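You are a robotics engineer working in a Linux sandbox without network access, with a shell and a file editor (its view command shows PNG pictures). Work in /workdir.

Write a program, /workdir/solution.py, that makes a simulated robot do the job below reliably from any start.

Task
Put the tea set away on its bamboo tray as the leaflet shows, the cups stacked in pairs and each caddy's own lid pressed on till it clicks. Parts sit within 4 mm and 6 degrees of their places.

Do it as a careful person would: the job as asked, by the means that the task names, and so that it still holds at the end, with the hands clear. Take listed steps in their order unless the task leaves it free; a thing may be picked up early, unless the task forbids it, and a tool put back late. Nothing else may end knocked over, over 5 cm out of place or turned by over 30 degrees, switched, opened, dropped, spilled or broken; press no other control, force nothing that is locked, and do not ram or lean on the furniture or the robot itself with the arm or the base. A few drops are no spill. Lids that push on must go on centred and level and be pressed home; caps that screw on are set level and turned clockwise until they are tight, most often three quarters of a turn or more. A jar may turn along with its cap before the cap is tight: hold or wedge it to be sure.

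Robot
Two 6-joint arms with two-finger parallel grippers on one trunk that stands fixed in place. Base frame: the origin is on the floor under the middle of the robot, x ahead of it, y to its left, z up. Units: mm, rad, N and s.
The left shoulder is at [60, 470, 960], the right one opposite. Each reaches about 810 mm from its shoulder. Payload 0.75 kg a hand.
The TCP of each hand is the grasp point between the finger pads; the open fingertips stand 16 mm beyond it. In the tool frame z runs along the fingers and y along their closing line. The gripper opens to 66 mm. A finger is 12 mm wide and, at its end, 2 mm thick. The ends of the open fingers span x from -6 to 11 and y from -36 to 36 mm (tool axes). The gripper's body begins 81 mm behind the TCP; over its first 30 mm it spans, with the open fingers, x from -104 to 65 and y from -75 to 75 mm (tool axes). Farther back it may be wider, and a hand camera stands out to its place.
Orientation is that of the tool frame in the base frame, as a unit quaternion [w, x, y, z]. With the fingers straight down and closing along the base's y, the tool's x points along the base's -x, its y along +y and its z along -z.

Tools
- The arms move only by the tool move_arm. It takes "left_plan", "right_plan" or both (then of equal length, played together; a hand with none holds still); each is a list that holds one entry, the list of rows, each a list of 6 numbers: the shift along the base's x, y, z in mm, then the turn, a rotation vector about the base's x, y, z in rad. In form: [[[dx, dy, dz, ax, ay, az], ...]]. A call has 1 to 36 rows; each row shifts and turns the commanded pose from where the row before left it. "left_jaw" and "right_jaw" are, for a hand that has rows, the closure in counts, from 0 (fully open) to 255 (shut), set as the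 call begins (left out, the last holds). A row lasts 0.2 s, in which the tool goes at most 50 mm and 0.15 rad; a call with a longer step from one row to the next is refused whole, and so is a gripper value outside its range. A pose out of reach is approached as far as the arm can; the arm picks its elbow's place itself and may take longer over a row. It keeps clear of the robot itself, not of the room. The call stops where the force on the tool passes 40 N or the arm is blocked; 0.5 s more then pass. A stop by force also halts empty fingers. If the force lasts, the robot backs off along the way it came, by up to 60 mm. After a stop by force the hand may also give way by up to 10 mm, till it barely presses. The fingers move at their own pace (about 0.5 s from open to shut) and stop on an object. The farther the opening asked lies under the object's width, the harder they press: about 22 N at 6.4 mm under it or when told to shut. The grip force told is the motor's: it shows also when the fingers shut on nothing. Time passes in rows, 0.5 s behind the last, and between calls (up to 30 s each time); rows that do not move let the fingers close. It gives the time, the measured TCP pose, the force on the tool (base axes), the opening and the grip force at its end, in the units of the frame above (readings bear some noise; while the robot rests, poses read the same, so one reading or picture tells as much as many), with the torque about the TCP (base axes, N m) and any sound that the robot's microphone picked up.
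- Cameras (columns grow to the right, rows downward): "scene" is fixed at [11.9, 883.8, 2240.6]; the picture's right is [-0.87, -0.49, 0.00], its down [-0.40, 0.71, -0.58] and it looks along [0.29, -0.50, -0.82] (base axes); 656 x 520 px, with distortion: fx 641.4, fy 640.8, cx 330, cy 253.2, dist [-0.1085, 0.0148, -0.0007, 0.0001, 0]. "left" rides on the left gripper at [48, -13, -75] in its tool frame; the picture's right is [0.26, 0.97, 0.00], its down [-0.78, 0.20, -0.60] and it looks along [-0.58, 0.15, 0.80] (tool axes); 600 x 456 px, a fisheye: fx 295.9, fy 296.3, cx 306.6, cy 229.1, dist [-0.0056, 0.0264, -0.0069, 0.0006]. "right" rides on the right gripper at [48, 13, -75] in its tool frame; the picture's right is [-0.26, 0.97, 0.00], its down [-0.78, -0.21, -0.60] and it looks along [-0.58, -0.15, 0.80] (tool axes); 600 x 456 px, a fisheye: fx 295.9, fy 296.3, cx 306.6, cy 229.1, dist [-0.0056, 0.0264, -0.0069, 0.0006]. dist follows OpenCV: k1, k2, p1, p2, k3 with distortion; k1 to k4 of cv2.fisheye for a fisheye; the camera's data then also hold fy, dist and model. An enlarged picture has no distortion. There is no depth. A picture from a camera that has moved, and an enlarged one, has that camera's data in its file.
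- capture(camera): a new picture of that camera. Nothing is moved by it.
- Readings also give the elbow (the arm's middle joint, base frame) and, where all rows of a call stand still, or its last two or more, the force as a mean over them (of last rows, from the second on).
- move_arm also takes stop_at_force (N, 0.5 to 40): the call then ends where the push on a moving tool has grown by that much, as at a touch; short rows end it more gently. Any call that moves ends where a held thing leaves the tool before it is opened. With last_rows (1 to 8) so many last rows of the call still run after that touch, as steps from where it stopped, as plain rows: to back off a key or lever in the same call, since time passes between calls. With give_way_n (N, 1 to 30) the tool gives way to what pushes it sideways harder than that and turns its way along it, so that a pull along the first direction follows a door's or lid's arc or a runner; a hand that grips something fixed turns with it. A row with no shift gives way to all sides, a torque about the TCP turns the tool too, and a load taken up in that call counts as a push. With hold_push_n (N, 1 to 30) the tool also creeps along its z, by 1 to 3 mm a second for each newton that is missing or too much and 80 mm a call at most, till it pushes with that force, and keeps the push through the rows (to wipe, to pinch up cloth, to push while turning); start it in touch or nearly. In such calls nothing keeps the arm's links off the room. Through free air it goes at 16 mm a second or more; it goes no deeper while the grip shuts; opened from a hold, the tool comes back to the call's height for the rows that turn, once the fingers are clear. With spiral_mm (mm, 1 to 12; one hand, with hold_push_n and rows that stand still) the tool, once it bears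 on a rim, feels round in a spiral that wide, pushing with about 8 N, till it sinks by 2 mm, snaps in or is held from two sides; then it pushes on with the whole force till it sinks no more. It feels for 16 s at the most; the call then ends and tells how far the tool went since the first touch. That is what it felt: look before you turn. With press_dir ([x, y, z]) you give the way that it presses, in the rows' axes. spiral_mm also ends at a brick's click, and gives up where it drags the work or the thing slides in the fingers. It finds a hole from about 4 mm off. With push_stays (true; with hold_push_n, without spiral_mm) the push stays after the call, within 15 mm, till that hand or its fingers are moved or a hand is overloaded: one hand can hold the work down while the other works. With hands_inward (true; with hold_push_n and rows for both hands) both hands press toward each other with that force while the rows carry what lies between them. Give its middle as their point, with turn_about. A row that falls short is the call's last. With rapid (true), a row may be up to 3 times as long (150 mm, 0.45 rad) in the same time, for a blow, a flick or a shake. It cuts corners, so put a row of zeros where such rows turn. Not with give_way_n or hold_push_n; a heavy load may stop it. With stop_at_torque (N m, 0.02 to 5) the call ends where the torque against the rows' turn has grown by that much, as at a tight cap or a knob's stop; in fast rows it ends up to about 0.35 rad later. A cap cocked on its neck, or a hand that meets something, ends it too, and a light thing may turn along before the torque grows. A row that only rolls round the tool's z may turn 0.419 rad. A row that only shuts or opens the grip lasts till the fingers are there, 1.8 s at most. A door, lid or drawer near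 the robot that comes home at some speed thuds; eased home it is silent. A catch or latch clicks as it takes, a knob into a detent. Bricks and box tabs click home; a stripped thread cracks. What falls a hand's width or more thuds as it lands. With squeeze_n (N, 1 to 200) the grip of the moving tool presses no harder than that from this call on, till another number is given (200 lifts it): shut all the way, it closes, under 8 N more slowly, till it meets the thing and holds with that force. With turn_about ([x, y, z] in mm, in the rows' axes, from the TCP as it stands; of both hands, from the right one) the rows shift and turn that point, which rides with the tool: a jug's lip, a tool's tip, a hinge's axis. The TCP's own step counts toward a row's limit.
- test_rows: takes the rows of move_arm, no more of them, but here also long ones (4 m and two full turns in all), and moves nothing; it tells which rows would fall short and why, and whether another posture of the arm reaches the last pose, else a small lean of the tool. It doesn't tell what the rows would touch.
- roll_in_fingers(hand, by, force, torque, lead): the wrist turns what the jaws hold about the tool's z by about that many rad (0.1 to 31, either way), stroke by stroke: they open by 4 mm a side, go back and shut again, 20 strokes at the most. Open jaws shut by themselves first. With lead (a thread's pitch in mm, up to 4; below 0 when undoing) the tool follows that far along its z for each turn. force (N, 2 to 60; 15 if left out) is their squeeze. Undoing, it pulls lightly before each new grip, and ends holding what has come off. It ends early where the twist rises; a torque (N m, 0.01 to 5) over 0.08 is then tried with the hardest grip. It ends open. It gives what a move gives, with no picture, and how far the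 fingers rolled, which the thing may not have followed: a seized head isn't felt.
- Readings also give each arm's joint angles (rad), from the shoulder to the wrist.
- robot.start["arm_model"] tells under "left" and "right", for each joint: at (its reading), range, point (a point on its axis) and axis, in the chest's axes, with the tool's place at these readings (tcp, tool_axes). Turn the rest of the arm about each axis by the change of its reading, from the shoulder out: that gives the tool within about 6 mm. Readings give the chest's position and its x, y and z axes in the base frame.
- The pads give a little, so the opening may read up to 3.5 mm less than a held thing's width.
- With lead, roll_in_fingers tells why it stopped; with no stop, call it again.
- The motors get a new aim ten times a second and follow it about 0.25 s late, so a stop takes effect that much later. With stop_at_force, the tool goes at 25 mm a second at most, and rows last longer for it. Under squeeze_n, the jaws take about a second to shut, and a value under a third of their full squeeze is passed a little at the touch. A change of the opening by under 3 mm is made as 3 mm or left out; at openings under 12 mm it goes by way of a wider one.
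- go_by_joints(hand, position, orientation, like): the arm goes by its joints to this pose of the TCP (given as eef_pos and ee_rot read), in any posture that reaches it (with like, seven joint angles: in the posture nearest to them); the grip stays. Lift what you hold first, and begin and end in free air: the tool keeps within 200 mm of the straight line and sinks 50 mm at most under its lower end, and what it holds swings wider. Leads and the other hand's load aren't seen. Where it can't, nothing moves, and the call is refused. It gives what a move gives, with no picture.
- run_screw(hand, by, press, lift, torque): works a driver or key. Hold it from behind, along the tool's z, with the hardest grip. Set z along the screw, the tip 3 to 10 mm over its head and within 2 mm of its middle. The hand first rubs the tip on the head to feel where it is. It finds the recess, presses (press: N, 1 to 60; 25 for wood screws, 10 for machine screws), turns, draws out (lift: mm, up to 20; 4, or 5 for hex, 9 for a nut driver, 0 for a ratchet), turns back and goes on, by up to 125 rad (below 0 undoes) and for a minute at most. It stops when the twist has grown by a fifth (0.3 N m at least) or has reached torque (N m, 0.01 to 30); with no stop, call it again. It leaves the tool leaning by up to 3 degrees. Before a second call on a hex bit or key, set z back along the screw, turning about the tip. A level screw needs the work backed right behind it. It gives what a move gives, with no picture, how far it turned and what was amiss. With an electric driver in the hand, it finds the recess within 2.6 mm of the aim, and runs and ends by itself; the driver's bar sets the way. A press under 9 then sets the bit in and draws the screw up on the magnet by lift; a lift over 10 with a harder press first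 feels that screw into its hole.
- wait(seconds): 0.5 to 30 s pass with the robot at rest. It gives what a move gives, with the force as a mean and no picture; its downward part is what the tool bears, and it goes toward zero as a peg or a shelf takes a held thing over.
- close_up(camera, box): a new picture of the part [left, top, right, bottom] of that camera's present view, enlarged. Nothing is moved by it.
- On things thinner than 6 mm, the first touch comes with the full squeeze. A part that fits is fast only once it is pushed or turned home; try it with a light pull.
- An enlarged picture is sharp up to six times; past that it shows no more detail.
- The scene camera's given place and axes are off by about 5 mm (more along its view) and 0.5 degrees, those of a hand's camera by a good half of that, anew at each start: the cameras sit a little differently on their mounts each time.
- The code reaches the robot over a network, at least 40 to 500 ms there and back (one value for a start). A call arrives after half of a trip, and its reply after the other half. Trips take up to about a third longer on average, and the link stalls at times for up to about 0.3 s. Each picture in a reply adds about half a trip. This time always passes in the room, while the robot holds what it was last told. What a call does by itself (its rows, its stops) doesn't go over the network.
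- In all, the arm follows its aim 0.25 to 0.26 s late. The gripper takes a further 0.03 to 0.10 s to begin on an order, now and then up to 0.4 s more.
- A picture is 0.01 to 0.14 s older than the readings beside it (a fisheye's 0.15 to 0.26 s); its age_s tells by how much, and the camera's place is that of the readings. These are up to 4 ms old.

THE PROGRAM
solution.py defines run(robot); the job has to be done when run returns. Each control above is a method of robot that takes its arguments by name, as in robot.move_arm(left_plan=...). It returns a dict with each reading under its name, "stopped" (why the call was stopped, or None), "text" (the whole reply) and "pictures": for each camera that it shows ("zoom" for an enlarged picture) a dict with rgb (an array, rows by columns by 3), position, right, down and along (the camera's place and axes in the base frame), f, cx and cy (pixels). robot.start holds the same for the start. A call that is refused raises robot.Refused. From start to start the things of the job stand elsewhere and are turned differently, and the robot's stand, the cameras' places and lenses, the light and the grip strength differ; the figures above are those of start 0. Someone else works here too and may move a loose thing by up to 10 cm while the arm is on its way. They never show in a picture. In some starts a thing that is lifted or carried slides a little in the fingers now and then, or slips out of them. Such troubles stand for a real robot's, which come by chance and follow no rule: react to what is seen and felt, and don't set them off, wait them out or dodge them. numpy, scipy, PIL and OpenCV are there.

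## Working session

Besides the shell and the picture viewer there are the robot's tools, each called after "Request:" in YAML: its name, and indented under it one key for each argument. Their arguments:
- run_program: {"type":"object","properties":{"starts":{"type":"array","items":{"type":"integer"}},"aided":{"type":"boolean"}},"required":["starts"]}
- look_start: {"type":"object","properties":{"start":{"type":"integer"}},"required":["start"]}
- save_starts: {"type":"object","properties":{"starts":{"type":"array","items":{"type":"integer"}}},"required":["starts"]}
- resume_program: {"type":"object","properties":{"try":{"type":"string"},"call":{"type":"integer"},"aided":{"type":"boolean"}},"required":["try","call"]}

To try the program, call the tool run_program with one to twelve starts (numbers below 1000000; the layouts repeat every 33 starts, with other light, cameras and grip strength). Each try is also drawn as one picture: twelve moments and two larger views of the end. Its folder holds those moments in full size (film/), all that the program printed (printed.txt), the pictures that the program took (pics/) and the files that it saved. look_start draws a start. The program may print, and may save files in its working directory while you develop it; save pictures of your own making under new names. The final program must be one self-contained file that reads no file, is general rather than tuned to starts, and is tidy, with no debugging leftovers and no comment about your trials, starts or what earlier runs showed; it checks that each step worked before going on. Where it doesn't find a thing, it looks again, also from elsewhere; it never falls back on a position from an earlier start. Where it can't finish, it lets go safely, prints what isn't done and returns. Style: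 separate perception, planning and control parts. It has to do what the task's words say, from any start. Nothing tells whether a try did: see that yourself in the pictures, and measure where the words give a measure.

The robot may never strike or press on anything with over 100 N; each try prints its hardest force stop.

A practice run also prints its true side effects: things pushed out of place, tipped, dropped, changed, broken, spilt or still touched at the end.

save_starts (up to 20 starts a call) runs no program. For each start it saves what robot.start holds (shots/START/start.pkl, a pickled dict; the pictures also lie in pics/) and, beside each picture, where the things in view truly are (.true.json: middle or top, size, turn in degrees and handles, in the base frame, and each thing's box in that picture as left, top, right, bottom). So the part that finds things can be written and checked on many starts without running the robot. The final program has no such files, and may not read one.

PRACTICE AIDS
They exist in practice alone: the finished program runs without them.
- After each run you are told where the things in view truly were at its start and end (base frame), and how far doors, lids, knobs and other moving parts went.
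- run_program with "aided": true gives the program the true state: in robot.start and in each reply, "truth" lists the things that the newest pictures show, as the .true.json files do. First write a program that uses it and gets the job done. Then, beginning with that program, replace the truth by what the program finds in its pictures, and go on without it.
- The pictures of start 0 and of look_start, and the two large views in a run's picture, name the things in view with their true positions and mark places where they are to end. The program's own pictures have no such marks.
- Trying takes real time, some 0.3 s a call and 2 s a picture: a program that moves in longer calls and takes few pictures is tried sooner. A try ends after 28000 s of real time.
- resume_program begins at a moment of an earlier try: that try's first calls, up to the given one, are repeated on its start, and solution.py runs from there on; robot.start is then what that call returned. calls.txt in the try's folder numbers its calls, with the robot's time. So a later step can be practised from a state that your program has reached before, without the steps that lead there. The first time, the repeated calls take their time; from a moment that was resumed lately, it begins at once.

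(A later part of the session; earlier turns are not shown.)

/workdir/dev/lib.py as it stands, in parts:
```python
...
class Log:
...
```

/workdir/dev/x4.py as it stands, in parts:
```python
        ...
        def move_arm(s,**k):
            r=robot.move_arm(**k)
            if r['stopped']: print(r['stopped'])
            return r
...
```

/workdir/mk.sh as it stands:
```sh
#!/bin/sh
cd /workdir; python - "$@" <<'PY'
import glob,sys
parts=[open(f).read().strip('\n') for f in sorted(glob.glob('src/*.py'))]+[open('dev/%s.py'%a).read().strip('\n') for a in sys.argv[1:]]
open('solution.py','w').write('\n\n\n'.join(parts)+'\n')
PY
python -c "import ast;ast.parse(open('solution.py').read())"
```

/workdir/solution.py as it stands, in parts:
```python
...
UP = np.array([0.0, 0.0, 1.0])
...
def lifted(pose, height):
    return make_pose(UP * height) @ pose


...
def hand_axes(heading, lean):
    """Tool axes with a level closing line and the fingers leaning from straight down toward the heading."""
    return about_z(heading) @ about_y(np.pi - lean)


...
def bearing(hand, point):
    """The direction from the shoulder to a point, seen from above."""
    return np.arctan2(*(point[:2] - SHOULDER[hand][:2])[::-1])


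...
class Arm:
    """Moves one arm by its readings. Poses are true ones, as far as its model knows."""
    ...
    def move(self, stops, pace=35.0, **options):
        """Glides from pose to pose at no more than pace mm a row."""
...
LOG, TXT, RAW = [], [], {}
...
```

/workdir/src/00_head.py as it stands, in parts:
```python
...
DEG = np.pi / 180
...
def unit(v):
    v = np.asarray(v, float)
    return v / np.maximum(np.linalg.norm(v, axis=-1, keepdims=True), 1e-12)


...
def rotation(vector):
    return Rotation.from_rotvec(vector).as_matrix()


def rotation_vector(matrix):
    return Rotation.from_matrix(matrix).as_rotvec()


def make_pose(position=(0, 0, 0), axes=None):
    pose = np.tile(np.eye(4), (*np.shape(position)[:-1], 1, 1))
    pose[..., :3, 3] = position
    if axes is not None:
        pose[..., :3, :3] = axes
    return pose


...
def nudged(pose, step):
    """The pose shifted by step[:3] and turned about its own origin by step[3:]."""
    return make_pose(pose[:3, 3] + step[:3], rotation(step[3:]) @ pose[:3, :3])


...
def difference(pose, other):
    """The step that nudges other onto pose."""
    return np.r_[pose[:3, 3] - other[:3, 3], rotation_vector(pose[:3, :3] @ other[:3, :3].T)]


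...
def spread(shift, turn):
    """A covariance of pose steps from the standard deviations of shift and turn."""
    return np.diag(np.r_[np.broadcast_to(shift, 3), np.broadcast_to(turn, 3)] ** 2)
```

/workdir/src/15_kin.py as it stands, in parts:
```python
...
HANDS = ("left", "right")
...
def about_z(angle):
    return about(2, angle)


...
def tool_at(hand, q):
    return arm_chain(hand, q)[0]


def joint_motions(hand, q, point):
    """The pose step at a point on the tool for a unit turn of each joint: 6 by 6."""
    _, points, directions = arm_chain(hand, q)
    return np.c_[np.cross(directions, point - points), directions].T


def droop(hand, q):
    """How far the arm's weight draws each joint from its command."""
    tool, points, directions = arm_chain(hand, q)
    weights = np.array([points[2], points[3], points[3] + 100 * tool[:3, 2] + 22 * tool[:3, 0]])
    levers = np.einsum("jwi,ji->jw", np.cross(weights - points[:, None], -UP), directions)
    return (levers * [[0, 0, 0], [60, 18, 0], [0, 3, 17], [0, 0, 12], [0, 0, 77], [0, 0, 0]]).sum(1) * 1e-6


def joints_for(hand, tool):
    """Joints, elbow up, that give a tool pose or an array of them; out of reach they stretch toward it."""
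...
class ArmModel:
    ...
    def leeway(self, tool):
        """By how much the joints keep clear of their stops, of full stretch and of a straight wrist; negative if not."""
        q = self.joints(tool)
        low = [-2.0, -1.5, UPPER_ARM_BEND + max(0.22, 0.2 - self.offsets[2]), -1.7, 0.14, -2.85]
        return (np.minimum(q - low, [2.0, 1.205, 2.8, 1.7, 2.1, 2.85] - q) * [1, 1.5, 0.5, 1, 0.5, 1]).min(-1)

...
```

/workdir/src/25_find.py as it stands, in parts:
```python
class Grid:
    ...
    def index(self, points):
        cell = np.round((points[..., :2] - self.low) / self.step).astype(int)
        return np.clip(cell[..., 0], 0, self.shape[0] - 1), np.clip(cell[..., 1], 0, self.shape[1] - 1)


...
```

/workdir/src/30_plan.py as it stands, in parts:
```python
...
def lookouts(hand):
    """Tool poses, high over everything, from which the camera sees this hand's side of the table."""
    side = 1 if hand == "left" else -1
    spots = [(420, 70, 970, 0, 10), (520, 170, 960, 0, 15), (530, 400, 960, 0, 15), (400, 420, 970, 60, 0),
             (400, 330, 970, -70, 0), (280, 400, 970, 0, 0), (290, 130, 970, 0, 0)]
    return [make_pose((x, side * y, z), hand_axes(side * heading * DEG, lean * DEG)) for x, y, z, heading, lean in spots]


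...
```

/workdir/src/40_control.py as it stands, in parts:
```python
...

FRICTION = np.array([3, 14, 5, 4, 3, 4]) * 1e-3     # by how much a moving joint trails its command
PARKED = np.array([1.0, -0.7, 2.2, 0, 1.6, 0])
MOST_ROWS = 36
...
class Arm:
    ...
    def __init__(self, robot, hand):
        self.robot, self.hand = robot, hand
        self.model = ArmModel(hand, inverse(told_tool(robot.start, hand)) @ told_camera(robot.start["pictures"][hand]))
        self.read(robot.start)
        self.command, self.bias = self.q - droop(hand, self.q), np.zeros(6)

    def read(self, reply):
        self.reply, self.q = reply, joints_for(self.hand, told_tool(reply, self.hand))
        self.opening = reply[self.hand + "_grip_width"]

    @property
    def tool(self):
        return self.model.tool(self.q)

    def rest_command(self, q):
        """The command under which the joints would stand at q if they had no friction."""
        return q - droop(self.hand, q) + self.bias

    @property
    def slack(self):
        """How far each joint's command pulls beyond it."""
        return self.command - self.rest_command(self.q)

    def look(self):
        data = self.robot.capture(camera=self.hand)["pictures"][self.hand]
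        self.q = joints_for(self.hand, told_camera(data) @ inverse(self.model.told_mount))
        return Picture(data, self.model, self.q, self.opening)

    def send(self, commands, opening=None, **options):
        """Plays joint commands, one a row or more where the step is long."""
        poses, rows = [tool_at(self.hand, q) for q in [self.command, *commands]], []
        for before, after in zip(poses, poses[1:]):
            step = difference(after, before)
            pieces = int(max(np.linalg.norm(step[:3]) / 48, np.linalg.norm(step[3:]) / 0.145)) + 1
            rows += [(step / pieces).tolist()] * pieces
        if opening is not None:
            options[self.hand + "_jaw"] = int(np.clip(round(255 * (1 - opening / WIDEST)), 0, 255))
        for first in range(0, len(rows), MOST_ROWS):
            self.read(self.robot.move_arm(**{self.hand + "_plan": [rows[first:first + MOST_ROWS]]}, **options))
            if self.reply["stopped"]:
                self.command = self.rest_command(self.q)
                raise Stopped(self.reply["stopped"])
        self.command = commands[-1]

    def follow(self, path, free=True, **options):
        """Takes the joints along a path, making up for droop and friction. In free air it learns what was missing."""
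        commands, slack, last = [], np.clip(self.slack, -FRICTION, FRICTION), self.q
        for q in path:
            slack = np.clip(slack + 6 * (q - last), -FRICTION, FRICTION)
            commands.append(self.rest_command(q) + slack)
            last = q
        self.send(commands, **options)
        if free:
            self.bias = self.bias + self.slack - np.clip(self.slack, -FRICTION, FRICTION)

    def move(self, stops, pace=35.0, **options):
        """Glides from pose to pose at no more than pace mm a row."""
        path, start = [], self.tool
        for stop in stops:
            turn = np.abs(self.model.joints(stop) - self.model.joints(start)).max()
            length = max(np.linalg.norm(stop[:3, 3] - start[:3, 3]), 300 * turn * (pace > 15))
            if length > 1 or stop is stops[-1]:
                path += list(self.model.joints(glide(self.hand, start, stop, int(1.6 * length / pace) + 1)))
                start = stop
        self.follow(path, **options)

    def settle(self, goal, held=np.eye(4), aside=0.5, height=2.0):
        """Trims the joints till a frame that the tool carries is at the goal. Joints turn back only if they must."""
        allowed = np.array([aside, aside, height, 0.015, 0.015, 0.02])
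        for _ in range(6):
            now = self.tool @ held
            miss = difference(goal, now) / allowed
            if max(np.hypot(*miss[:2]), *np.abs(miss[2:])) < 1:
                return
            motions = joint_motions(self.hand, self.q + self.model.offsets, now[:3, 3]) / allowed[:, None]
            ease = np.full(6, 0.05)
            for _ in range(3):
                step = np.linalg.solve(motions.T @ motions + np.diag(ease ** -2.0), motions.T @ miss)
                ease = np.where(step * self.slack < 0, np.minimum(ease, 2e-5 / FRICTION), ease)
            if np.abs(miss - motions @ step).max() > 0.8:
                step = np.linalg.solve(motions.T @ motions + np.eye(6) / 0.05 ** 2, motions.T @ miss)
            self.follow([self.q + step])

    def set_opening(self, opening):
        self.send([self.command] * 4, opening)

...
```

```bash
cd /workdir && python - <<'EOF'
exec(open('/workdir/dev/lib.py').read())
Lg=pickle.load(open(glob.glob('/workdir/runs/008*/log.pkl')[0],'rb'))
KP=np.array([43,265,227,78,37,10.4])
def f(v,s=1000): return ' '.join('%5.1f'%x for x in v*s)
for k,(tag,h,qc,r,p) in enumerate(Lg):
    if h!='left' or k<12: continue
    j=np.array(r['left_joint angles'])[[0,1,3,4,5,6]]*[-1,1,1,-1,1,-1]
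    T=tool_at(h,j); J=joint_motions(h,j,T[:3,3]); J[:3]/=1000
    tau=-J.T@np.r_[r['left_wrist_force'],r['left_moment']]
    aim=j+tau/KP-droop(h,j)
    d=difference(tool_at(h,aim),tool_at(h,qc)); R=about_z(qc[0])
    if k<22 or 42<k<60 or 68<k<92: print(tag,'q-cmd',f(j-qc),'|tau/kp',f(tau/KP),'|aim-cmd',f(aim-qc),'|',f(d[:3]@R,1))
EOF
```

```text
go q-cmd  -2.5   6.4  13.2 -10.4   3.1  12.6 |tau/kp   2.2  -4.4 -14.3   1.8 -66.6   3.0 |aim-cmd  -0.3 -23.6  -7.1  -8.5 -64.3  15.6 |  15.7  -1.8  22.3
j0 q-cmd  -2.0   9.4   8.2 -10.4   3.1  12.6 |tau/kp   2.3  -3.5 -13.8   1.7 -62.9   5.4 |aim-cmd   0.4 -19.7 -11.5  -8.7 -60.7  18.0 |  15.9  -1.4  21.2
j0 q-cmd  -1.5   9.4   6.2 -10.4   3.1  12.6 |tau/kp  10.3  -3.6 -13.9   1.8 -62.5   1.5 |aim-cmd   8.8 -19.8 -13.6  -8.5 -60.3  14.1 |  16.2   4.0  22.0
j0 q-cmd  -3.0   9.4   4.2 -10.4   4.1   9.6 |tau/kp -11.6  -3.5 -14.8  -0.5 -65.6   2.5 |aim-cmd -14.6 -19.7 -16.6 -10.9 -62.4  12.0 |  17.4 -11.3  23.3
j0 q-cmd  -1.5  13.4  -0.8 -10.4   8.1   9.6 |tau/kp  -5.4  -4.7 -14.3  -0.5 -60.2   1.0 |aim-cmd  -6.9 -16.9 -21.1 -10.8 -52.9  10.5 |  16.6  -6.3  22.4
j0 q-cmd  -1.0  13.4  -2.8 -10.4   8.1   9.6 |tau/kp   9.1  -3.0 -11.3   1.6 -50.6   0.9 |aim-cmd   8.1 -15.3 -20.1  -8.7 -43.4  10.5 |  14.4   3.5  20.2
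j0 q-cmd  -2.5  13.4  -2.8 -10.4   8.1   9.6 |tau/kp  15.2  -1.3  -8.6   2.3 -41.4  -0.5 |aim-cmd  12.8 -13.5 -17.4  -8.1 -34.2   9.1 |  11.9   6.6  17.3
j0 q-cmd   0.0  13.4  -2.8 -10.4   8.1  10.6 |tau/kp  -5.7  -0.4  -8.8  -1.0 -45.0   0.6 |aim-cmd  -5.6 -12.7 -17.6 -11.4 -37.8  11.2 |  12.6  -5.5  17.1
j0 q-cmd  -1.5  13.4  -2.8 -10.4   8.1  12.6 |tau/kp   7.8   1.8  -4.2   0.3 -26.0  -0.6 |aim-cmd   6.3 -10.4 -13.0 -10.0 -18.8  12.0 |   7.8   2.3  12.5
j0 q-cmd   0.0  13.4  -2.8 -10.4   8.1  12.6 |tau/kp  -2.7  -0.9  -5.1  -0.5 -22.8   1.2 |aim-cmd  -2.7 -13.2 -13.9 -10.8 -15.6  13.8 |   7.7  -3.5  14.3
j1 q-cmd  -2.5   7.4   4.2  -7.4   1.1   9.6 |tau/kp -19.2  -0.1  -8.4  -1.4 -42.1   4.9 |aim-cmd -21.6 -18.4 -10.2  -8.7 -41.8  14.5 |  12.1 -15.2  18.2
j1 q-cmd  -2.5   8.4   2.2  -7.4   8.1   9.6 |tau/kp   5.3  -0.4  -8.7   1.8 -46.7   1.6 |aim-cmd   2.9 -17.7 -12.5  -5.6 -39.4  11.1 |  12.3   0.8  18.4
j1 q-cmd  -2.5   7.4   2.2  -5.4   1.1   9.6 |tau/kp  17.3   4.9   1.1   3.4 -10.5   2.7 |aim-cmd  14.8 -13.4  -2.6  -1.9 -10.2  12.2 |   3.9   8.9   9.9
j1 q-cmd  -2.5   4.4   4.2  -5.4  -3.9   9.6 |tau/kp  -1.4   8.6   6.8   0.6   8.4   5.0 |aim-cmd  -3.9 -12.8   5.1  -4.8   3.6  14.6 |  -0.6  -3.2   5.8
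j1 q-cmd  -2.5   6.4   4.2  -3.4  -3.9   9.6 |tau/kp  13.3   3.6  -0.9   2.4 -13.1   2.9 |aim-cmd  10.9 -15.8  -2.6  -0.9 -17.8  12.4 |   5.6   6.5  11.9
j1 q-cmd  -2.5   8.4   4.2  -7.4  -2.9  10.6 |tau/kp   3.2   2.3  -3.6  -0.6 -25.3  -3.5 |aim-cmd   0.8 -15.1  -5.3  -8.0 -29.0   7.1 |   8.5  -0.9  13.2
j1 q-cmd  -0.5  11.4   2.2  -8.4   1.1  10.6 |tau/kp  10.3  -1.7 -10.9   1.3 -49.9   1.5 |aim-cmd   9.9 -16.1 -14.7  -7.0 -49.5  12.1 |  14.7   4.9  18.9
j1 q-cmd  -0.5  16.4  -0.8  -8.4   6.1  10.6 |tau/kp -11.2  -3.5 -14.0  -2.0 -61.9  -1.4 |aim-cmd -11.7 -12.9 -20.7 -10.4 -56.5   9.2 |  17.2  -9.3  19.7
j1 q-cmd  -0.5  19.4  -2.8  -7.4   6.1  10.6 |tau/kp -12.4   1.8   1.3  -1.0  -1.2   1.6 |aim-cmd -12.8  -4.7  -7.4  -8.4   4.2  12.2 |   1.7  -9.3   5.2
j1 q-cmd  -0.5  22.4  -2.8  -7.4   4.1  10.6 |tau/kp  -6.3  -1.4  -3.4  -0.0 -11.5   4.6 |aim-cmd  -6.7  -4.9 -12.1  -7.4  -8.2  15.2 |   5.2  -5.4   7.9
j1 q-cmd  -0.5  25.4  -4.8  -7.4  10.1  10.6 |tau/kp   6.5  -6.8 -10.0   2.0 -31.1   3.7 |aim-cmd   6.0  -7.3 -20.7  -5.3 -21.7  14.2 |  10.1   2.8  13.6
j1 q-cmd  -0.5  28.4  -4.8  -8.4   6.1  12.6 |tau/kp   4.5   3.6  11.6  -0.1  48.8  -2.2 |aim-cmd   4.0   6.1   0.9  -8.4  54.1  10.3 | -11.2   1.2  -7.4
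j1 q-cmd  -0.5  31.4  -4.8  -8.4   4.1  12.6 |tau/kp   0.1  -0.3   5.0  -1.0  28.1  -2.1 |aim-cmd  -0.4   5.2  -5.7  -9.4  31.5  10.5 |  -5.0  -1.7  -3.3
j1 q-cmd  -0.5  34.4  -4.8  -8.4  13.1  12.6 |tau/kp   1.3  -7.2  -6.8  -0.2 -13.1  -1.9 |aim-cmd   0.9   1.4 -17.6  -8.6  -0.7  10.7 |   4.5  -0.9   5.5
j1 q-cmd  -0.5  35.4  -4.8  -8.4  10.1  12.6 |tau/kp  -6.1   0.1   8.2  -0.9  41.2   1.7 |aim-cmd  -6.5   9.6  -2.5  -9.2  50.6  14.3 |  -9.9  -5.3  -8.3
j1 q-cmd  -0.5  38.4  -5.8  -8.4  11.1  12.6 |tau/kp   4.6  -9.1  -8.0   1.7 -13.7   4.6 |aim-cmd   4.1   3.4 -19.8  -6.6  -3.3  17.1 |   5.3   1.5   5.3
j1 q-cmd  -0.5  41.4  -5.8  -8.4  15.1  12.6 |tau/kp   9.5  -8.5  -4.7   2.7   1.9   4.5 |aim-cmd   9.0   7.1 -16.4  -5.6  16.3  17.1 |   0.4   4.7   0.4
j2 q-cmd  -0.5  20.4  -3.8  -3.4   6.1   5.6 |tau/kp   5.0   4.0   6.6  -0.0  20.8  -1.1 |aim-cmd   4.5  -1.4  -3.1  -3.4  26.0   4.5 |  -4.0   2.3   0.2
j2 q-cmd  -0.5  20.4  -6.8  -3.4   4.1   5.6 |tau/kp  10.1   5.6   7.8   0.7  23.4  -1.1 |aim-cmd   9.6   0.2  -4.9  -2.7  26.6   4.5 |  -3.8   5.6  -0.1
j2 q-cmd  -0.5  20.4  -4.8  -3.4   4.1   5.6 |tau/kp   3.9   3.6   7.9  -0.4  30.0  -7.3 |aim-cmd   3.5  -1.7  -2.8  -3.7  33.3  -1.7 |  -5.4   1.6  -0.1
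j2 q-cmd  -0.5  20.4  -3.8  -3.4   3.1   5.6 |tau/kp  -8.0   6.3   8.6  -1.9  26.7  -1.2 |aim-cmd  -8.4   1.0  -1.2  -5.3  29.0   4.3 |  -5.3  -5.9  -2.1
j2 q-cmd  -0.5  20.4  -6.8  -3.4   4.1   5.6 |tau/kp   3.4   0.3   0.1  -0.1   3.7  -1.6 |aim-cmd   3.0  -5.0 -12.6  -3.4   7.0   4.0 |   2.5   1.3   7.1
j2 q-cmd  -0.5  20.4  -1.8  -3.4   3.1   5.6 |tau/kp  -0.3   4.1   9.1  -1.0  33.5  -2.1 |aim-cmd  -0.7  -1.2   1.4  -4.3  35.9   3.5 |  -7.1  -1.0  -2.0
j2 q-cmd  -0.5  20.4  -4.8  -3.4   6.1   5.6 |tau/kp  12.8  -2.3  -5.1   1.3 -18.4  -3.8 |aim-cmd  12.3  -7.6 -15.8  -2.1 -13.0   1.7 |   7.3   7.2  11.2
j2 q-cmd  -0.5  20.4  -7.8  -3.4   6.1   5.6 |tau/kp   4.2   3.4   4.8  -0.3  12.8  -0.8 |aim-cmd   3.8  -1.9  -8.9  -3.6  18.2   4.8 |  -0.9   1.8   3.1
j2 q-cmd  -0.5  20.4  -4.8  -3.4   6.1   5.6 |tau/kp   3.5   5.2   6.5  -0.3  17.5  -2.4 |aim-cmd   3.1  -0.1  -4.2  -3.6  22.9   3.2 |  -3.2   1.4   0.1
j2 q-cmd  -0.5  20.4  -1.8  -3.4  10.1   5.6 |tau/kp  -3.5  -7.0 -12.7  -0.5 -44.4  -0.5 |aim-cmd  -3.9 -12.3 -20.5  -3.9 -35.0   5.0 |  13.1  -3.3  17.5
j2 q-cmd  -0.5  22.4  -5.8  -3.4  15.1   5.6 |tau/kp  -6.9  -5.9 -12.9  -1.0 -49.1  -3.6 |aim-cmd  -7.3  -9.2 -24.6  -4.4 -34.7   1.9 |  13.8  -5.5  17.1
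j2 q-cmd  -0.5  20.4   1.2  -3.4   3.1   5.6 |tau/kp   3.2   2.2   5.4  -0.5  19.3  -4.0 |aim-cmd   2.8  -3.1   0.6  -3.9  21.6   1.6 |  -4.0   1.1   0.2
j2 q-cmd  -0.5  20.4   4.2  -3.4   1.1   5.6 |tau/kp   0.6  -6.0  -7.6  -0.8 -20.1  -5.4 |aim-cmd   0.1 -11.3  -9.3  -4.2 -19.8   0.2 |   7.2  -0.7  11.7
j2 q-cmd  -0.5  22.4   0.2  -3.4   8.1   5.6 |tau/kp   1.9  -4.1  -9.6  -0.0 -36.2  -2.5 |aim-cmd   1.5  -7.4 -15.3  -3.4 -28.9   3.1 |  10.0   0.2  12.2
j2 q-cmd  -0.5  22.4  -3.8  -5.4  13.1   5.6 |tau/kp  -3.1  -3.9 -10.9  -1.2 -43.5  -4.2 |aim-cmd  -3.6  -7.3 -20.6  -6.5 -31.2   1.4 |  11.8  -3.5  14.3
j2 q-cmd  -0.5  22.4  -0.8  -5.4   1.1   5.6 |tau/kp   7.4   3.4   8.0  -0.1  29.5  -4.2 |aim-cmd   6.9   0.1   1.2  -5.4  29.8   1.3 |  -6.0   3.5  -2.4
j2 q-cmd  -0.5  22.4   2.2  -5.4   1.1   5.6 |tau/kp  -1.6   0.2   1.8  -1.0   8.3  -4.1 |aim-cmd  -2.0  -3.2  -2.0  -6.3   8.5   1.5 |  -0.8  -2.3   2.0
j2 q-cmd  -0.5  22.4   5.2  -5.4   4.1   5.6 |tau/kp  12.7  -6.3 -11.0   1.1 -37.3  -2.4 |aim-cmd  12.3  -9.6 -11.7  -4.3 -34.0   3.2 |  10.0   6.9  12.8
j2 q-cmd  -0.5  22.4  -2.8  -5.4  13.1   5.6 |tau/kp   8.0  -7.1 -12.4   0.7 -43.0  -3.9 |aim-cmd   7.5 -10.5 -21.2  -4.6 -30.7   1.7 |  11.9   3.9  16.6
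j2 q-cmd  -0.5  22.4   0.2  -5.4   4.1   5.6 |tau/kp   6.1  -0.2   0.8  -0.1   3.1  -2.8 |aim-cmd   5.7  -3.6  -5.0  -5.4   6.2   2.8 |   0.4   2.6   3.5
j2 q-cmd  -0.5  22.4   3.2  -5.4   4.1   5.6 |tau/kp  -4.3  -4.5  -5.7  -1.3 -15.4  -0.4 |aim-cmd  -4.7  -7.9  -8.5  -6.7 -12.2   5.2 |   5.1  -4.1   8.9
j2 q-cmd  -0.5  22.4  -0.8  -5.4  11.1   5.6 |tau/kp  10.0  -6.0 -11.4   1.0 -41.0  -2.4 |aim-cmd   9.5  -9.4 -18.2  -4.3 -30.8   3.2 |  10.9   5.2  15.0
j2 q-cmd  -0.5  22.4  -3.8  -5.4  11.1   5.6 |tau/kp  -2.0  -1.7  -4.6  -1.0 -20.7  -3.7 |aim-cmd  -2.4  -5.1 -14.4  -6.3 -10.5   1.9 |   6.1  -2.6   9.2
```

```bash
cd /workdir && python - <<'EOF'
exec(open('/workdir/dev/lib.py').read())
Lg=pickle.load(open(glob.glob('/workdir/runs/008*/log.pkl')[0],'rb'))
def f(v,s=1000): return ' '.join('%3.0f'%x for x in v*s)
q0=Lg[12][2]
for tag in ('j3','j4','j5','j1'):
    E=[e for e in Lg if e[0]==tag]
    J=np.array([np.array(e[3]['left_joint angles'])[[0,1,3,4,5,6]]*[-1,1,1,-1,1,-1]-q0 for e in E]); k=int(tag[1])
    print(tag,'cmd',f(np.array([e[2][k]-q0[k] for e in E])))
    for i in range(6): print('   q%d '%i,f(J[:,i]))
EOF
```

```text
j3 cmd   4   8  12  16  20  24  28  32  28  24  20  16  12   8   4   0  -4  -8 -12 -16 -20 -24 -20 -16 -12  -8  -4   0
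   q0   -0  -0  -0  -0  -0  -0  -0  -0  -0  -0  -0  -0  -0  -0  -0  -0  -0  -0  -0  -0   2   2   2   2   2   2   2   2
   q1   20  20  20  20  22  22  22  20  20  22  22  22  22  22  22  22  22  22  22  22  22  22  22  20  22  22  22  22
   q2    2   2   2   2  -5  -5  -5  -1  -1  -1  -1  -1  -1  -3  -3  -1  -5  -5  -3  -5  -3  -3  -1  -1  -1  -1  -3  -3
   q3   -5   2   2   2  11  11  13  27  27  20  18  11  11   4  -1  -1  -8 -14 -14 -21 -24 -24 -26 -24 -24 -14 -12 -12
   q4   -1   3   3   3  10  10  10   1   1   3   3   4   4  10   4   4  10   8   6  10   6   4   4   4   4   6   6   6
   q5    6  10  10  10  11  11  11   6   6   6   6   6   6   8   8   8   8   8   8  10  10  10  11  11  11  10  10  10
j4 cmd   4   8  12  16  20  24  28  32  28  24  20  16  12   8   4   0  -4  -8 -12 -16 -20 -24 -20 -16 -12  -8  -4   0
   q0    2   2   2   2   2   2   2   2   2   2   2   2   2   2   2   2   2   2   2   2   2   2   2   2   2   2   2   2
   q1   22  22  22  22  22  20  20  20  20  20  20  20  20  20  20  20  20  20  20  22  20  20  20  22  20  22  20  20
   q2   -3  -5  -3  -3  -1   8   8   8   8   2   4   4   4   1  -5  -5  -5  -5  -5  -5  -1  -1  -1  -5  -3  -1   1   1
   q3  -12  -7  -7  -7  -7  -7  -7  -7  -7  -7  -7  -7  -7  -7  -8  -3  -7  -7  -7  -8  -7  -8  -8  -8  -8  -8  -8  -8
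   q4    6  17  13  17  17  17  29  29  29  32  22  22  13  15  18  11  11  -1  -3  -3 -17 -17 -17  -6  -8  -4  -4   1
   q5   10  10  10  10  10  10  10  10  10  10  10  10  10  10  10   8  10  10  10  10  10  10  10  10  10  10  10  10
j5 cmd   4   8  12  16  20  24  28  32  28  24  20  16  12   8   4   0  -4  -8 -12 -16 -20 -24 -20 -16 -12  -8  -4   0
   q0    2   2   2   2   2   2   2   2   2   2   2   2   2   2   2   2   2   2   2   2   2   2   2   2   2   2   2   2
   q1   20  20  20  20  20  20  20  20  20  20  20  20  20  20  20  20  20  20  20  20  20  20  20  20  20  20  20  20
   q2    1   1   1   1   2   2   2   2   2   2   2  -1  -1  -1  -1  -1  -1  -3  -3  -3  -3   1   1   1   1   1   1   1
   q3   -8  -8  -8  -8  -8  -8  -8  -8  -8  -8  -7  -7  -8  -8  -8  -8 -10 -10 -10  -7  -5  -7  -7  -5  -5  -5  -5  -5
   q4    1   1  -1  -1  -1  -1  -1  -1  -1  -1  -1  11  10  10  10  10  10  10   8   8   8   3   3   3   3   3   3   3
   q5   10  15  23  23  30  30  36  36  36  36  36  30  27  27  23  23  20   4   4  -4  -4  -8  -8  -8  -3  -3   3   3
j1 cmd   3   6   9  12  15  18  21  24  21  18  15  12   9   6   3   0  -3  -6  -9 -12 -15 -18 -15 -12  -9  -6  -3   0
   q0   -2  -2  -2  -2  -2  -2  -2  -2  -0  -0  -0  -0  -0  -0  -0  -0  -0  -0  -0  -0  -0  -0  -0  -0  -0  -0  -0  -0
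   q1   16  16  16  20  22  22  27  32  32  34  34  34  34  34  34  34  32  32  32  32  30  23  22  22  22  22  22  20
   q2    4   4   4   2   2   4   4   4   2  -1  -3  -3  -5  -5  -5  -5  -5  -6  -6  -6  -6  -5  -6  -6  -5  -5  -3  -1
   q3   -7  -7  -7  -7  -5  -5  -3  -7  -8  -8  -7  -7  -7  -8  -8  -8  -8  -8  -8  -5  -3  -3  -5  -5  -5  -3  -3  -3
   q4    1   1   1   8   1  -4  -4  -3   1   6   6   4  10   6   4  13  10  11  15  11  11   6  10  10   6   4   4   1
   q5   10  10  10  10  10  10  10  11  11  11  11  11  11  13  13  13  13  13  13  13  13   6   6   6   6   6   6   6
```

```bash
cd /workdir && cat > dev/t20.py <<'EOF'
exec(open('/workdir/dev/lib.py').read())
Lg=pickle.load(open(glob.glob('/workdir/runs/008*/log.pkl')[0],'rb'))[12:]
C=np.array([e[2] for e in Lg]); J=np.array([np.array(e[3]['left_joint angles'])[[0,1,3,4,5,6]]*[-1,1,1,-1,1,-1] for e in Lg])
T=np.array([tool_at('left',c) for c in C])
def play(a,f):
    out=[];x=a[0]
    for v in a: x=np.clip(x,v-f,v+f); out.append(x)
    return np.array(out)
def score(A):
    res=[]
    for j in range(6):
        res.append(min((np.std(J[:,j]-play(A[:,j],f)),f) for f in np.arange(0,20)*1e-3))
    return np.array(res)*1000
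def rq(x,s): return np.round(x/s)*s
def axes(R,s,order):
    a,b=order; u=unit(rq(R[:,a],s)); v=rq(R[:,b],s); v=unit(v-u*(u@v)); M=np.zeros((3,3)); M[:,a]=u; M[:,b]=v; c=3-a-b; M[:,c]=np.cross(M[:,(c+1)%3],M[:,(c+2)%3]); return M
H={'none':lambda R:R}
for s in (0.01,0.005,0.02,DEG,DEG/2):
    H['quat%.4f'%s]=lambda R,s=s:Rotation.from_quat(rq(Rotation.from_matrix(R).as_quat(),s)).as_matrix()
    H['rotvec%.4f'%s]=lambda R,s=s:rotation(rq(rotation_vector(R),s))
    H['mat%.4f'%s]=lambda R,s=s:(lambda u,_,v:u@v)(*np.linalg.svd(rq(R,s)))
    for o in ('xyz','zyx','XYZ','ZYZ','YXZ','ZXY'): H[o+'%.4f'%s]=lambda R,s=s,o=o:Rotation.from_euler(o,rq(Rotation.from_matrix(R).as_euler(o),s)).as_matrix()
    for o in ((2,1),(2,0),(0,1),(1,2),(0,2)): H['axes%s%.4f'%(o,s)]=lambda R,s=s,o=o:axes(R,s,o)
out=[]
for n,fn in H.items():
    A=joints_for('left',np.array([make_pose(t[:3,3],fn(t[:3,:3])) for t in T])); r=score(A); out.append((r[2:,0].sum(),n,r.T))
for s,n,r in sorted(out,key=lambda o:o[0])[:6]: print(n,r[0],r[1])
EOF
python dev/t20.py
```

```text
ZYZ0.0050 [1.27 3.26 3.61 2.41 4.44 2.77] [ 2. 17.  3.  2.  4.  5.]
none [1.32 3.65 3.8  2.43 4.4  2.73] [ 2. 18.  1.  2.  2.  5.]
mat0.0050 [1.19 3.24 3.57 2.43 4.52 2.86] [ 2. 17.  3.  3.  4.  5.]
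ZXY0.0050 [1.15 3.24 3.6  2.6  4.45 2.83] [ 2. 17.  3.  4.  4.  6.]
axes(2, 1)0.0050 [1.19 3.2  3.62 2.49 4.61 2.77] [ 2. 17.  3.  4.  3.  4.]
axes(2, 0)0.0050 [1.19 3.2  3.62 2.49 4.61 2.86] [ 2. 17.  3.  4.  3.  5.]
```

```bash
cd /workdir && cat > dev/x5.py <<'EOF'
import pickle
def run(robot):
    h='left'; arm=Arm(robot,h); LOG=[]
    def row(tag,d,still=0):
        r=robot.move_arm(left_plan=[[list(map(float,d))+[0,0,0]]+[[0]*6]*still]); LOG.append((tag,np.array(d,float),{k:v for k,v in r.items() if k.startswith('left') or k=='time'}))
    for n,(x,y,lean) in enumerate(((530,130,0),(560,60,25),(450,250,0))):
        b=bearing(h,np.array([x,y,0.]))
        T=make_pose((x,y,870),hand_axes(b+0.3,lean*DEG))
        arm.move([lifted(T,30),T])
        R,Tn=np.array([np.cos(b),np.sin(b),0]),np.array([-np.sin(b),np.cos(b),0])
        for k in range(8): row('%d zero'%n,[0,0,0])
        for k in range(8): row('%d tiny'%n,[0,0,0.02*(-1)**k])
        for s in [-1]*20+[1]*20: row('%d z'%n,UP*s*1.5)
        for s in [-1]*14+[1]*14: row('%d rad'%n,R*s*0.4)
        for s in [-1]*14+[1]*14: row('%d tan'%n,Tn*s*0.4)
        arm.read(robot.move_arm(left_plan=[[[0]*6]]))
    pickle.dump(LOG,open('log.pkl','wb'))
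EOF
./mk.sh x5; sed -i 's/^def run(robot):\n    Job//' solution.py
```

```text
(no output)
```

Request:
run_program:
  starts: [2]
  aided: true

```text
start 2: the program ran to its end; ended at 385 s after 342 calls; force stops 0; side effects: none; picture: runs/013_start2/film.png
truly, at the start (base frame, mm): bamboo tea tray middle [500.0, 45.0, 753.0], turned 1.0 degrees; small clay pot middle [547.0, 292.0, 765.0], turned 130.0 degrees; steel infuser middle [440.0, 354.0, 759.0], turned -52.0 degrees; clay pot lid middle [401.0, 215.0, 753.0], turned 79.0 degrees; small pitcher middle [316.0, 258.0, 771.0], turned 68.0 degrees; tasting cup middle [303.0, 114.0, 756.0], turned 130.0 degrees; tasting cup middle [354.0, -145.0, 756.0], turned -79.0 degrees; tasting cup middle [492.0, -201.0, 756.0], turned 142.0 degrees; tasting cup middle [517.0, -278.0, 756.0], turned -74.0 degrees; green caddy middle [278.0, -191.0, 771.0], turned 94.0 degrees; red caddy middle [602.0, -267.0, 771.0], turned -3.0 degrees; green caddy lid middle [327.0, -278.0, 748.0], turned 107.0 degrees; red caddy lid middle [296.0, -12.0, 748.0], turned 164.0 degrees; battery candle middle [388.0, 415.0, 775.0], turned -90.0 degrees
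truly, at the end (base frame, mm): bamboo tea tray middle [500.0, 45.0, 753.0], turned 1.0 degrees; small clay pot middle [547.0, 292.0, 765.0], turned 130.0 degrees; steel infuser middle [440.0, 354.0, 759.0], turned -52.0 degrees; clay pot lid middle [401.0, 215.0, 753.0], turned 79.0 degrees; small pitcher middle [316.0, 258.0, 771.0], turned 68.0 degrees; tasting cup middle [303.0, 114.0, 756.0], turned 130.0 degrees; tasting cup middle [354.0, -145.0, 756.0], turned -79.0 degrees; tasting cup middle [492.0, -201.0, 756.0], turned 142.0 degrees; tasting cup middle [517.0, -278.0, 756.0], turned -74.0 degrees; green caddy middle [278.0, -191.0, 771.0], turned 94.0 degrees; red caddy middle [602.0, -267.0, 771.0], turned -3.0 degrees; green caddy lid middle [327.0, -278.0, 748.0], turned 107.0 degrees; red caddy lid middle [296.0, -12.0, 748.0], turned 164.0 degrees; battery candle middle [388.0, 415.0, 775.0], turned -90.0 degrees; candle cup middle [373.0, 485.0, 757.0], turned -90.0 degrees; lantern roof middle [528.0, 490.0, 772.0], turned -80.0 degrees
```

```bash
cd /workdir && cat > dev/t21.py <<'EOF'
exec(open('/workdir/dev/lib.py').read())
Lg=pickle.load(open(glob.glob('/workdir/runs/013*/log.pkl')[0],'rb'))
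def f(v,s=1000,fmt='%3.0f'): return ' '.join(fmt%x for x in v*s)
for n in '01':
  E0=[e for e in Lg if e[0][0]==n]; jj=lambda e:np.array(e[2]['left_joint angles'])[[0,1,3,4,5,6]]*[-1,1,1,-1,1,-1]
  q0=jj(E0[0]); p0=np.array(E0[0][2]['left_eef_pos']); R=about_z(q0[0]); print(q0)
  for tag in (('zero','tiny'),('z',),('rad',),('tan',)):
    E=[e for e in E0 if e[0][2:] in tag]; J=np.array([jj(e)-q0 for e in E]); P=(np.array([e[2]['left_eef_pos'] for e in E])-p0-np.cumsum([e[1] for e in E],0))@R
    print(n,tag)
    for i in ((0,3,5) if tag[0]=='tan' else (1,2,4)): print('  q%d '%i,f(J[:,i]))
    for i in ((0,1) if tag[0]=='tan' else (0,2)): print('  e%s '%'rtz'[i],f(P[:,i],10))
EOF
python dev/t21.py
```

```text
[-0.63  0.97  0.64 -0.    1.54 -0.3 ]
0 ('zero', 'tiny')
  q1    0   0   0   0   0   0   0   0   0   0   0   0   0   0   0   0
  q2    0   0   0   0   0   0   0   0   0   0   0   2   2   2   2   2
  q4    0   0   0   0   0   0   0   0   0   0   0  -2  -2  -2  -2  -2
  er    0   1   1   0   0   0   0   0   0   0  -0   1   1   1   1   0
  ez    0   0   0  -1  -1  -1  -1  -1  -1  -1  -2  -2  -2  -2  -2  -2
0 ('z',)
  q1    0   2   2   3   2   3   2   2   3   2   3   3   3   3   3   3   5   5   5   5   5   5   5   5   5   5   5   3   3   3   3   3   2   2   0   2   0   0  -2  -2
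  q2    2   7  16  24  24  31  38  38  42  44  42  44  61  65  66  65  73  73  79  80  80  79  68  68  66  68  68  61  58  59  58  58  58  45  35  35  37  35  21  19
  q4   -2  -5 -12 -21 -23 -28 -32 -33 -40 -44 -45 -51 -59 -63 -65 -66 -77 -77 -84 -86 -87 -86 -77 -77 -75 -72 -70 -59 -58 -56 -51 -49 -47 -39 -30 -28 -28 -25 -14 -11
  er    0  -3  -5 -14 -11 -12 -17 -17 -13 -11  -0   3 -17 -16 -16 -10 -11 -11 -11 -10 -11 -11   2   0  -1  -9 -12 -15 -13 -22 -28 -27 -32 -18 -17 -18 -21 -24 -13 -16
  ez   13   4  -6 -23 -10 -12 -14   2   0  12  26  36  -7   0  15  30  17  31  25  38  22  11  31  15   0 -15 -29 -15 -26 -40 -49 -60 -74 -45 -24 -42 -56 -70 -30 -42
0 ('rad',)
  q1   -2  -2  -2  -4  -4  -4  -5  -5  -5  -7  -7 -16 -16 -23 -23 -25 -25 -26 -26 -26 -26 -28 -28 -26 -26 -25 -21 -16
  q2   17  19  24  44  44  44  44  44  45  49  51  66  66  80  80  77  73  70  63  63  52  47  38  38  38  31  23  11
  q4  -11  -9  -9 -18 -18 -18 -18 -18 -18 -19 -21 -30 -30 -37 -37 -37 -35 -35 -32 -32 -25 -21 -19 -19 -19 -16 -11  -4
  er  -12  -8 -18 -39 -34 -27 -22 -18 -21 -19 -16 -19 -15 -25 -28 -22 -23 -18 -11 -14 -12  -6  -0  -4  -7  -6  -2   1
  ez  -40 -38 -56 -109 -105 -99 -95 -89 -100 -101 -101 -101 -99 -101 -97 -83 -72 -56 -33 -30   3  24  49  48  48  52  59  62
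0 ('tan',)
  q0    0   0   0   0   0   0   0   0   0   0   0  -1  -1  -3  -3  -3  -3  -3  -3  -3  -3  -3  -3  -3  -3  -1  -1  -1
  q3    2   2   2   2   2   2   2   2   2   2   2   2   2   2   2   2   2   2   2   2   2   2   2   2   2   2   2   2
  q5    1   1   1   1   1   1   1   1   1   1   1   0   0  -2  -2  -2  -2  -2  -2  -2  -2  -2  -2  -2  -2   0   0   0
  er    1   2   2   2   2   2   2   1   0  -1  -1  -0  11  -0  -0  -1  -2  -9  -9  -9  -7  -6  -6 -14 -17 -17 -15 -14
  et   15  18  22  26  30  33  34  38  41  45  49  42  44  46  41  36  31  26  22  18  14  11   7   2  -0   1  -1  -4
[-0.73  0.9   0.85  0.17  1.   -0.4 ]
1 ('zero', 'tiny')
  q1    0   0   0   2   2   2   2   2   4   4   4   4   4   4   4   6
  q2    0   0   0   0   0   0   0   0   0   0   0   0   0   0   0   0
  q4    0   0   0   0   0   0  -1  -1  -1  -1  -1  -1  -1  -1  -1  -1
  er    0   0   0   1   1   1  -2  -3  -3  -3  -1  -1  -1  -1  -4  -4
  ez    0  -3  -5  -8 -11 -13 -14 -16 -18 -19 -23 -25 -27 -28 -30 -31
1 ('z',)
  q1    6   6   6   7   7  11  11  13  13  13  14  14  14  18  18  21  27  30  30  30  30  30  30  30  30  30  30  30  32  32  30  30  30  30  28  28  28  28  28  27
  q2    0   0   5   7   9  10  10  19  24  24  31  33  35  35  37  37  38  37  37  40  42  42  42  40  35  31  28  28  26  28  30  30  26  26  21  16  14  14  14   7
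  q4   -1  -5 -10 -14 -17 -19 -22 -29 -35 -36 -45 -47 -50 -54 -57 -59 -61 -63 -66 -68 -69 -69 -64 -63 -59 -56 -50 -47 -47 -45 -43 -40 -35 -33 -28 -22 -21 -19 -14  -5
  er   -4   1   3   2   3  -1   8  -2  -7  -6  -6  -4  -1  -1   1  -0  -6  -4   1  -6  -7  -7 -11 -12  -5  -6  -5  -9  -8 -16 -23 -30 -33 -35 -33 -21 -22 -26 -35 -33
  ez  -19  -5  -7   2  10  -3  10  -4 -10   2  -1   5  16   8  19  14  -8  -7   7  10  -7 -24 -41 -56 -51 -59 -65 -80 -93 -118 -136 -150 -161 -173 -168 -161 -173 -186 -199 -193
1 ('rad',)
  q1   27  27  25  25  23  23  21  21  18  13  13  11   9   9   7   7   7   6   6   6   4   4   4   4   2   4   4   4
  q2    7   7  10  12  19  19  23  24  31  37  38  45  45  45  45  45  47  47  40  38  38  38  24  24  14  14  14  12
  q4   -5  -3  -5  -5  -8 -10 -12 -12 -15 -19 -19 -22 -24 -24 -24 -24 -24 -24 -21 -21 -21 -19 -14 -14  -8  -8  -8  -8
  er  -27 -26 -31 -27 -33 -29 -28 -24 -29 -30 -26 -27 -23 -19 -23 -27 -31 -34 -26 -28 -30 -33 -15 -17  -8 -11 -13 -19
  ez  -188 -190 -198 -195 -210 -208 -215 -213 -211 -208 -205 -210 -207 -206 -203 -198 -195 -192 -162 -157 -153 -149 -99 -97 -63 -61 -60 -60
1 ('tan',)
  q0   -2  -2  -2  -2  -2  -2  -4  -4  -6  -6  -6  -7  -7  -9  -9  -9  -9  -9  -9  -9  -9  -9  -9  -9  -7  -6  -6  -6
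  q3    6   6   6   6   6   6   6   6   6   6   6   6   6   7   7   7   7   7   7   7   7   7   7   7   7   6   6   6
  q5   -7  -7  -7  -7  -7  -7  -7  -7  -9  -9 -11 -11 -11 -14 -14 -14 -14 -14 -14 -14 -12 -12 -12 -11 -11  -9  -9  -9
  er  -16 -10  -9  -9 -10 -10  -7  -7  -7  -8  -9 -10  -9  -9  -9  -8  -7  -7  -7  -7  -7  -7  -7  -8  -9  -8  -8  -7
  et    2   7  11  14  18  21  13  17  11  14  17  12  13  10   1  -3  -7 -11 -15 -19 -22 -26 -29 -30 -31 -21 -23 -27
```

```bash
cd /workdir && grep -c reply runs/012*/notes.txt; cat > dev/t22.py <<'EOF'
exec(open('/workdir/dev/lib.py').read())
for d in sys.argv[1:]:
  L=Log(d)
  for hand in HANDS:
    R=[]
    for c,h,q0,c0,C,q1,b,op,o,w,F in L.moves:
        if h!=hand or len(C)<3: continue
        A=np.vstack([c0,C]); last=A[-1]-A[max(-len(A),-5)]; tot=q1-q0
        s=np.where((np.abs(last)>0.012)&(np.abs(tot)>0.02)&(np.sign(last)==np.sign(tot))&(np.sign(A[-1]-A[-2])==np.sign(last)),np.sign(last),0)
        R.append(np.r_[s,C[-1]-q1,droop(h,q1)])
    R=np.array(R); out=[]
    for j in range(6):
        m=R[:,j]!=0; X=np.c_[R[m,j],np.ones(m.sum()),-R[m,12+j]]; y=R[m,6+j]
        if j in(0,3,4,5): X=X[:,:2]; y=y+R[m,12+j]
        for it in range(5):
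            w=np.ones(len(y)) if it==0 else 1/np.sqrt(1+((y-X@p)/0.004)**2)
            p=np.linalg.lstsq(X*w[:,None],y*w,rcond=None)[0]
        out.append('f%.1f c%.1f%s s%.1f'%(p[0]*1e3,p[1]*1e3,' k%.2f'%p[2] if len(p)>2 else '',1480*np.median(np.abs(y-X@p))))
    print(d,hand,len(R),' | '.join(out))
EOF
python dev/t22.py 012_start28 012_start2
```

```text
runs/012_start2/notes.txt:0
runs/012_start28/notes.txt:0
012_start28 left 128 f1.6 c-1.4 s3.0 | f14.0 c-11.1 k0.28 s4.1 | f4.9 c16.2 k6.23 s11.6 | f0.9 c2.5 s6.2 | f3.8 c4.4 s6.2 | f3.3 c-3.6 s5.9
012_start28 right 26 f1.0 c-0.2 s2.2 | f19.8 c10.1 k1.48 s4.6 | f10.6 c-20.0 k-1.61 s6.8 | f5.2 c-0.9 s1.5 | f2.9 c3.1 s8.4 | f2.5 c-1.7 s4.3
012_start2 left 31 f3.4 c2.5 s3.1 | f15.1 c-6.5 k0.88 s3.2 | f6.7 c1.7 k1.82 s6.0 | f1.8 c0.5 s3.3 | f3.4 c1.0 s5.5 | f3.1 c4.0 s4.7
012_start2 right 15 f2.5 c1.5 s2.3 | f11.5 c-10.3 k0.44 s3.6 | f9.9 c7.1 k2.64 s4.1 | f3.2 c-0.9 s2.1 | f2.9 c0.1 s5.4 | f3.1 c5.4 s3.6
```

```bash
cd /workdir && python - <<'EOF'
s=open('src/40_control.py').read()
s=s.replace("FRICTION = np.array([3, 14, 5, 4, 3, 4]) * 1e-3","FRICTION = np.array([3, 15, 5, 3, 2.5, 3]) * 1e-3")
s=s.replace("""        self.command, self.bias = self.q - droop(hand, self.q), np.zeros(6)
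""","""        self.forget_command()
""")
a=s.index("    def rest_command"); b=s.index("    def look(self)")
s=s[:a]+'''    @property
    def pull(self):
        """How far each joint's command seems to lie beyond it, apart from droop."""
        return self.command + droop(self.hand, self.q) - self.q

    def forget_command(self):
        """The robot does not tell the pose that it is commanded to; this is a first guess at it."""
        self.command, self.slack, self.doubt = self.q - droop(self.hand, self.q), np.zeros(6), spread(5, 0.015)

    def learn_command(self, before):
        """Corrects the guess at the command after a move through free air: joints that moved trail by their friction."""
        moved = (self.q - before) * np.sign(self.slack) > 0.004
        length = np.linalg.norm(tool_at(self.hand, self.q)[:3, 3] - tool_at(self.hand, before)[:3, 3])
        self.doubt = self.doubt + spread(0.25, 0.0015) * (1 + length / 30)
        joints = np.linalg.inv(joint_motions(self.hand, self.command, tool_at(self.hand, self.command)[:3, 3]))
        noise = np.diag(np.where(moved, 0.002, 0.001 + 0.6 * FRICTION) ** 2) + joints @ spread(0.3, 0.002) @ joints.T
        gain = self.doubt @ joints.T @ np.linalg.inv(joints @ self.doubt @ joints.T + noise)
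        step = gain @ (self.slack - self.pull)
        self.command = joints_for(self.hand, nudged(tool_at(self.hand, self.command), step))
        self.doubt = self.doubt - gain @ joints @ self.doubt
        self.slack = np.where(moved, self.slack, (self.slack + np.clip(self.pull, -FRICTION, FRICTION)) / 2)

'''+s[b:]
s=s.replace("                self.command = self.rest_command(self.q)\n","                self.forget_command()\n")
a=s.index("    def follow("); b=s.index("    def move(self")
s=s[:a]+'''    def follow(self, path, free=True, **options):
        """Takes the joints along a path, making up for droop and friction."""
        commands, start = [], self.q
        for last, q in zip([start, *path], path):
            self.slack = np.clip(self.slack + EAGER * (q - last), -FRICTION, FRICTION)
            commands.append(q - droop(self.hand, q) + self.slack)
        self.send(commands, **options)
        if free:
            self.learn_command(start)

'''+s[b:]
s=s.replace("PARKED =","EAGER = np.array([6, 10, 1, 1, 1, 1])                 # how fast that is made up for when the joint turns back\nPARKED =")
a=s.index("    def settle("); b=s.index("    def set_opening")
s=s[:a]+'''    def settle(self, goal, held=np.eye(4), aside=0.6, height=2.0):
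        """Trims the joints till a frame that the tool carries is at the goal; the shoulder turns back only if it must."""
        for attempt in range(8):
            allowed = np.array([aside, aside, height, 0.02, 0.02, 0.02]) * (1 + attempt / 8)
            now = self.tool @ held
            miss = difference(goal, now) / allowed
            if max(np.hypot(*miss[:2]), *np.abs(miss[2:])) < 1:
                return
            motions = joint_motions(self.hand, self.q + self.model.offsets, now[:3, 3]) / allowed[:, None]
            for shoulder in (1e-5, 0.05):
                ease = np.diag(np.array([0.05, shoulder, 0.02, 0.02, 0.02, 0.02]) ** -2.0)
                step = np.linalg.solve(motions.T @ motions + ease, motions.T @ miss)
                if np.abs(miss - motions @ step).max() < 0.6:
                    break
            self.follow([self.q + step])

'''+s[b:]
open('src/40_control.py','w').write(s)
s=open('dev/h.py').read()
s=s.replace("v.bias","v.slack").replace("self.bias","self.slack")
open('dev/h.py','w').write(s)
EOF
cat > dev/x6.py <<'EOF'
def run(robot):
    arm=Arm(robot,'left'); rnd=np.random.default_rng(3); N=[0]
    f0=arm.follow
    def follow(*a,**k): N[0]+=1; return f0(*a,**k)
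    arm.follow=follow
    for t in lookouts('left')[:4]: arm.move([t],45)
    out=[]
    for n in range(16):
        while True:
            p=np.array([rnd.uniform(400,600),rnd.uniform(0,300),880]); lean=rnd.choice([0,10,20,35])*DEG
            T=make_pose(p,hand_axes(bearing('left',p)+rnd.uniform(-.5,.5),lean))
            if arm.model.leeway(lifted(T,60))>0 and arm.model.leeway(lifted(T,-10))>0: break
        R=about_z(arm.model.joints(T)[0]); row=[lean/DEG,arm.model.joints(T)[2]]
        def err(G): row.extend(difference(arm.tool,G)[:3]@R)
        arm.move([lifted(T,60),lifted(T,20)]); err(lifted(T,20)); arm.look()
        arm.move([lifted(T,1)],6); err(T); N[0]=0
        arm.settle(T); err(T); row.append(N[0])
        arm.move([lifted(T,-5)],3); err(lifted(T,-5))
        arm.move([lifted(T,-15)],5); err(lifted(T,-15))
        arm.move([lifted(T,60)],20)
        out.append(row)
    np.savetxt('out.txt',out,'%5.1f')
EOF
./mk.sh x6
```

```text
(no output)
```

Request:
run_program:
  starts: [2]
  aided: true

```text
start 2: the program ran to its end; ended at 233 s after 129 calls; force stops 0; side effects: none; picture: runs/014_start2/film.png
truly, at the start (base frame, mm): bamboo tea tray middle [500.0, 45.0, 753.0], turned 1.0 degrees; small clay pot middle [547.0, 292.0, 765.0], turned 130.0 degrees; steel infuser middle [440.0, 354.0, 759.0], turned -52.0 degrees; clay pot lid middle [401.0, 215.0, 753.0], turned 79.0 degrees; small pitcher middle [316.0, 258.0, 771.0], turned 68.0 degrees; tasting cup middle [303.0, 114.0, 756.0], turned 130.0 degrees; tasting cup middle [354.0, -145.0, 756.0], turned -79.0 degrees; tasting cup middle [492.0, -201.0, 756.0], turned 142.0 degrees; tasting cup middle [517.0, -278.0, 756.0], turned -74.0 degrees; green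 caddy middle [278.0, -191.0, 771.0], turned 94.0 degrees; red caddy middle [602.0, -267.0, 771.0], turned -3.0 degrees; green caddy lid middle [327.0, -278.0, 748.0], turned 107.0 degrees; red caddy lid middle [296.0, -12.0, 748.0], turned 164.0 degrees; battery candle middle [388.0, 415.0, 775.0], turned -90.0 degrees
truly, at the end (base frame, mm): bamboo tea tray middle [500.0, 45.0, 753.0], turned 1.0 degrees; small clay pot middle [547.0, 292.0, 765.0], turned 130.0 degrees; steel infuser middle [440.0, 354.0, 759.0], turned -52.0 degrees; clay pot lid middle [401.0, 215.0, 753.0], turned 79.0 degrees; small pitcher middle [316.0, 258.0, 771.0], turned 68.0 degrees; tasting cup middle [303.0, 114.0, 756.0], turned 130.0 degrees; tasting cup middle [354.0, -145.0, 756.0], turned -79.0 degrees; tasting cup middle [492.0, -201.0, 756.0], turned 142.0 degrees; tasting cup middle [517.0, -278.0, 756.0], turned -74.0 degrees; green caddy middle [278.0, -191.0, 771.0], turned 94.0 degrees; red caddy middle [602.0, -267.0, 771.0], turned -3.0 degrees; green caddy lid middle [327.0, -278.0, 748.0], turned 107.0 degrees; red caddy lid middle [296.0, -12.0, 748.0], turned 164.0 degrees; battery candle middle [388.0, 415.0, 775.0], turned -90.0 degrees; lantern roof middle [528.0, 490.0, 772.0], turned -80.0 degrees; candle cup middle [373.0, 485.0, 757.0], turned -90.0 degrees
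```

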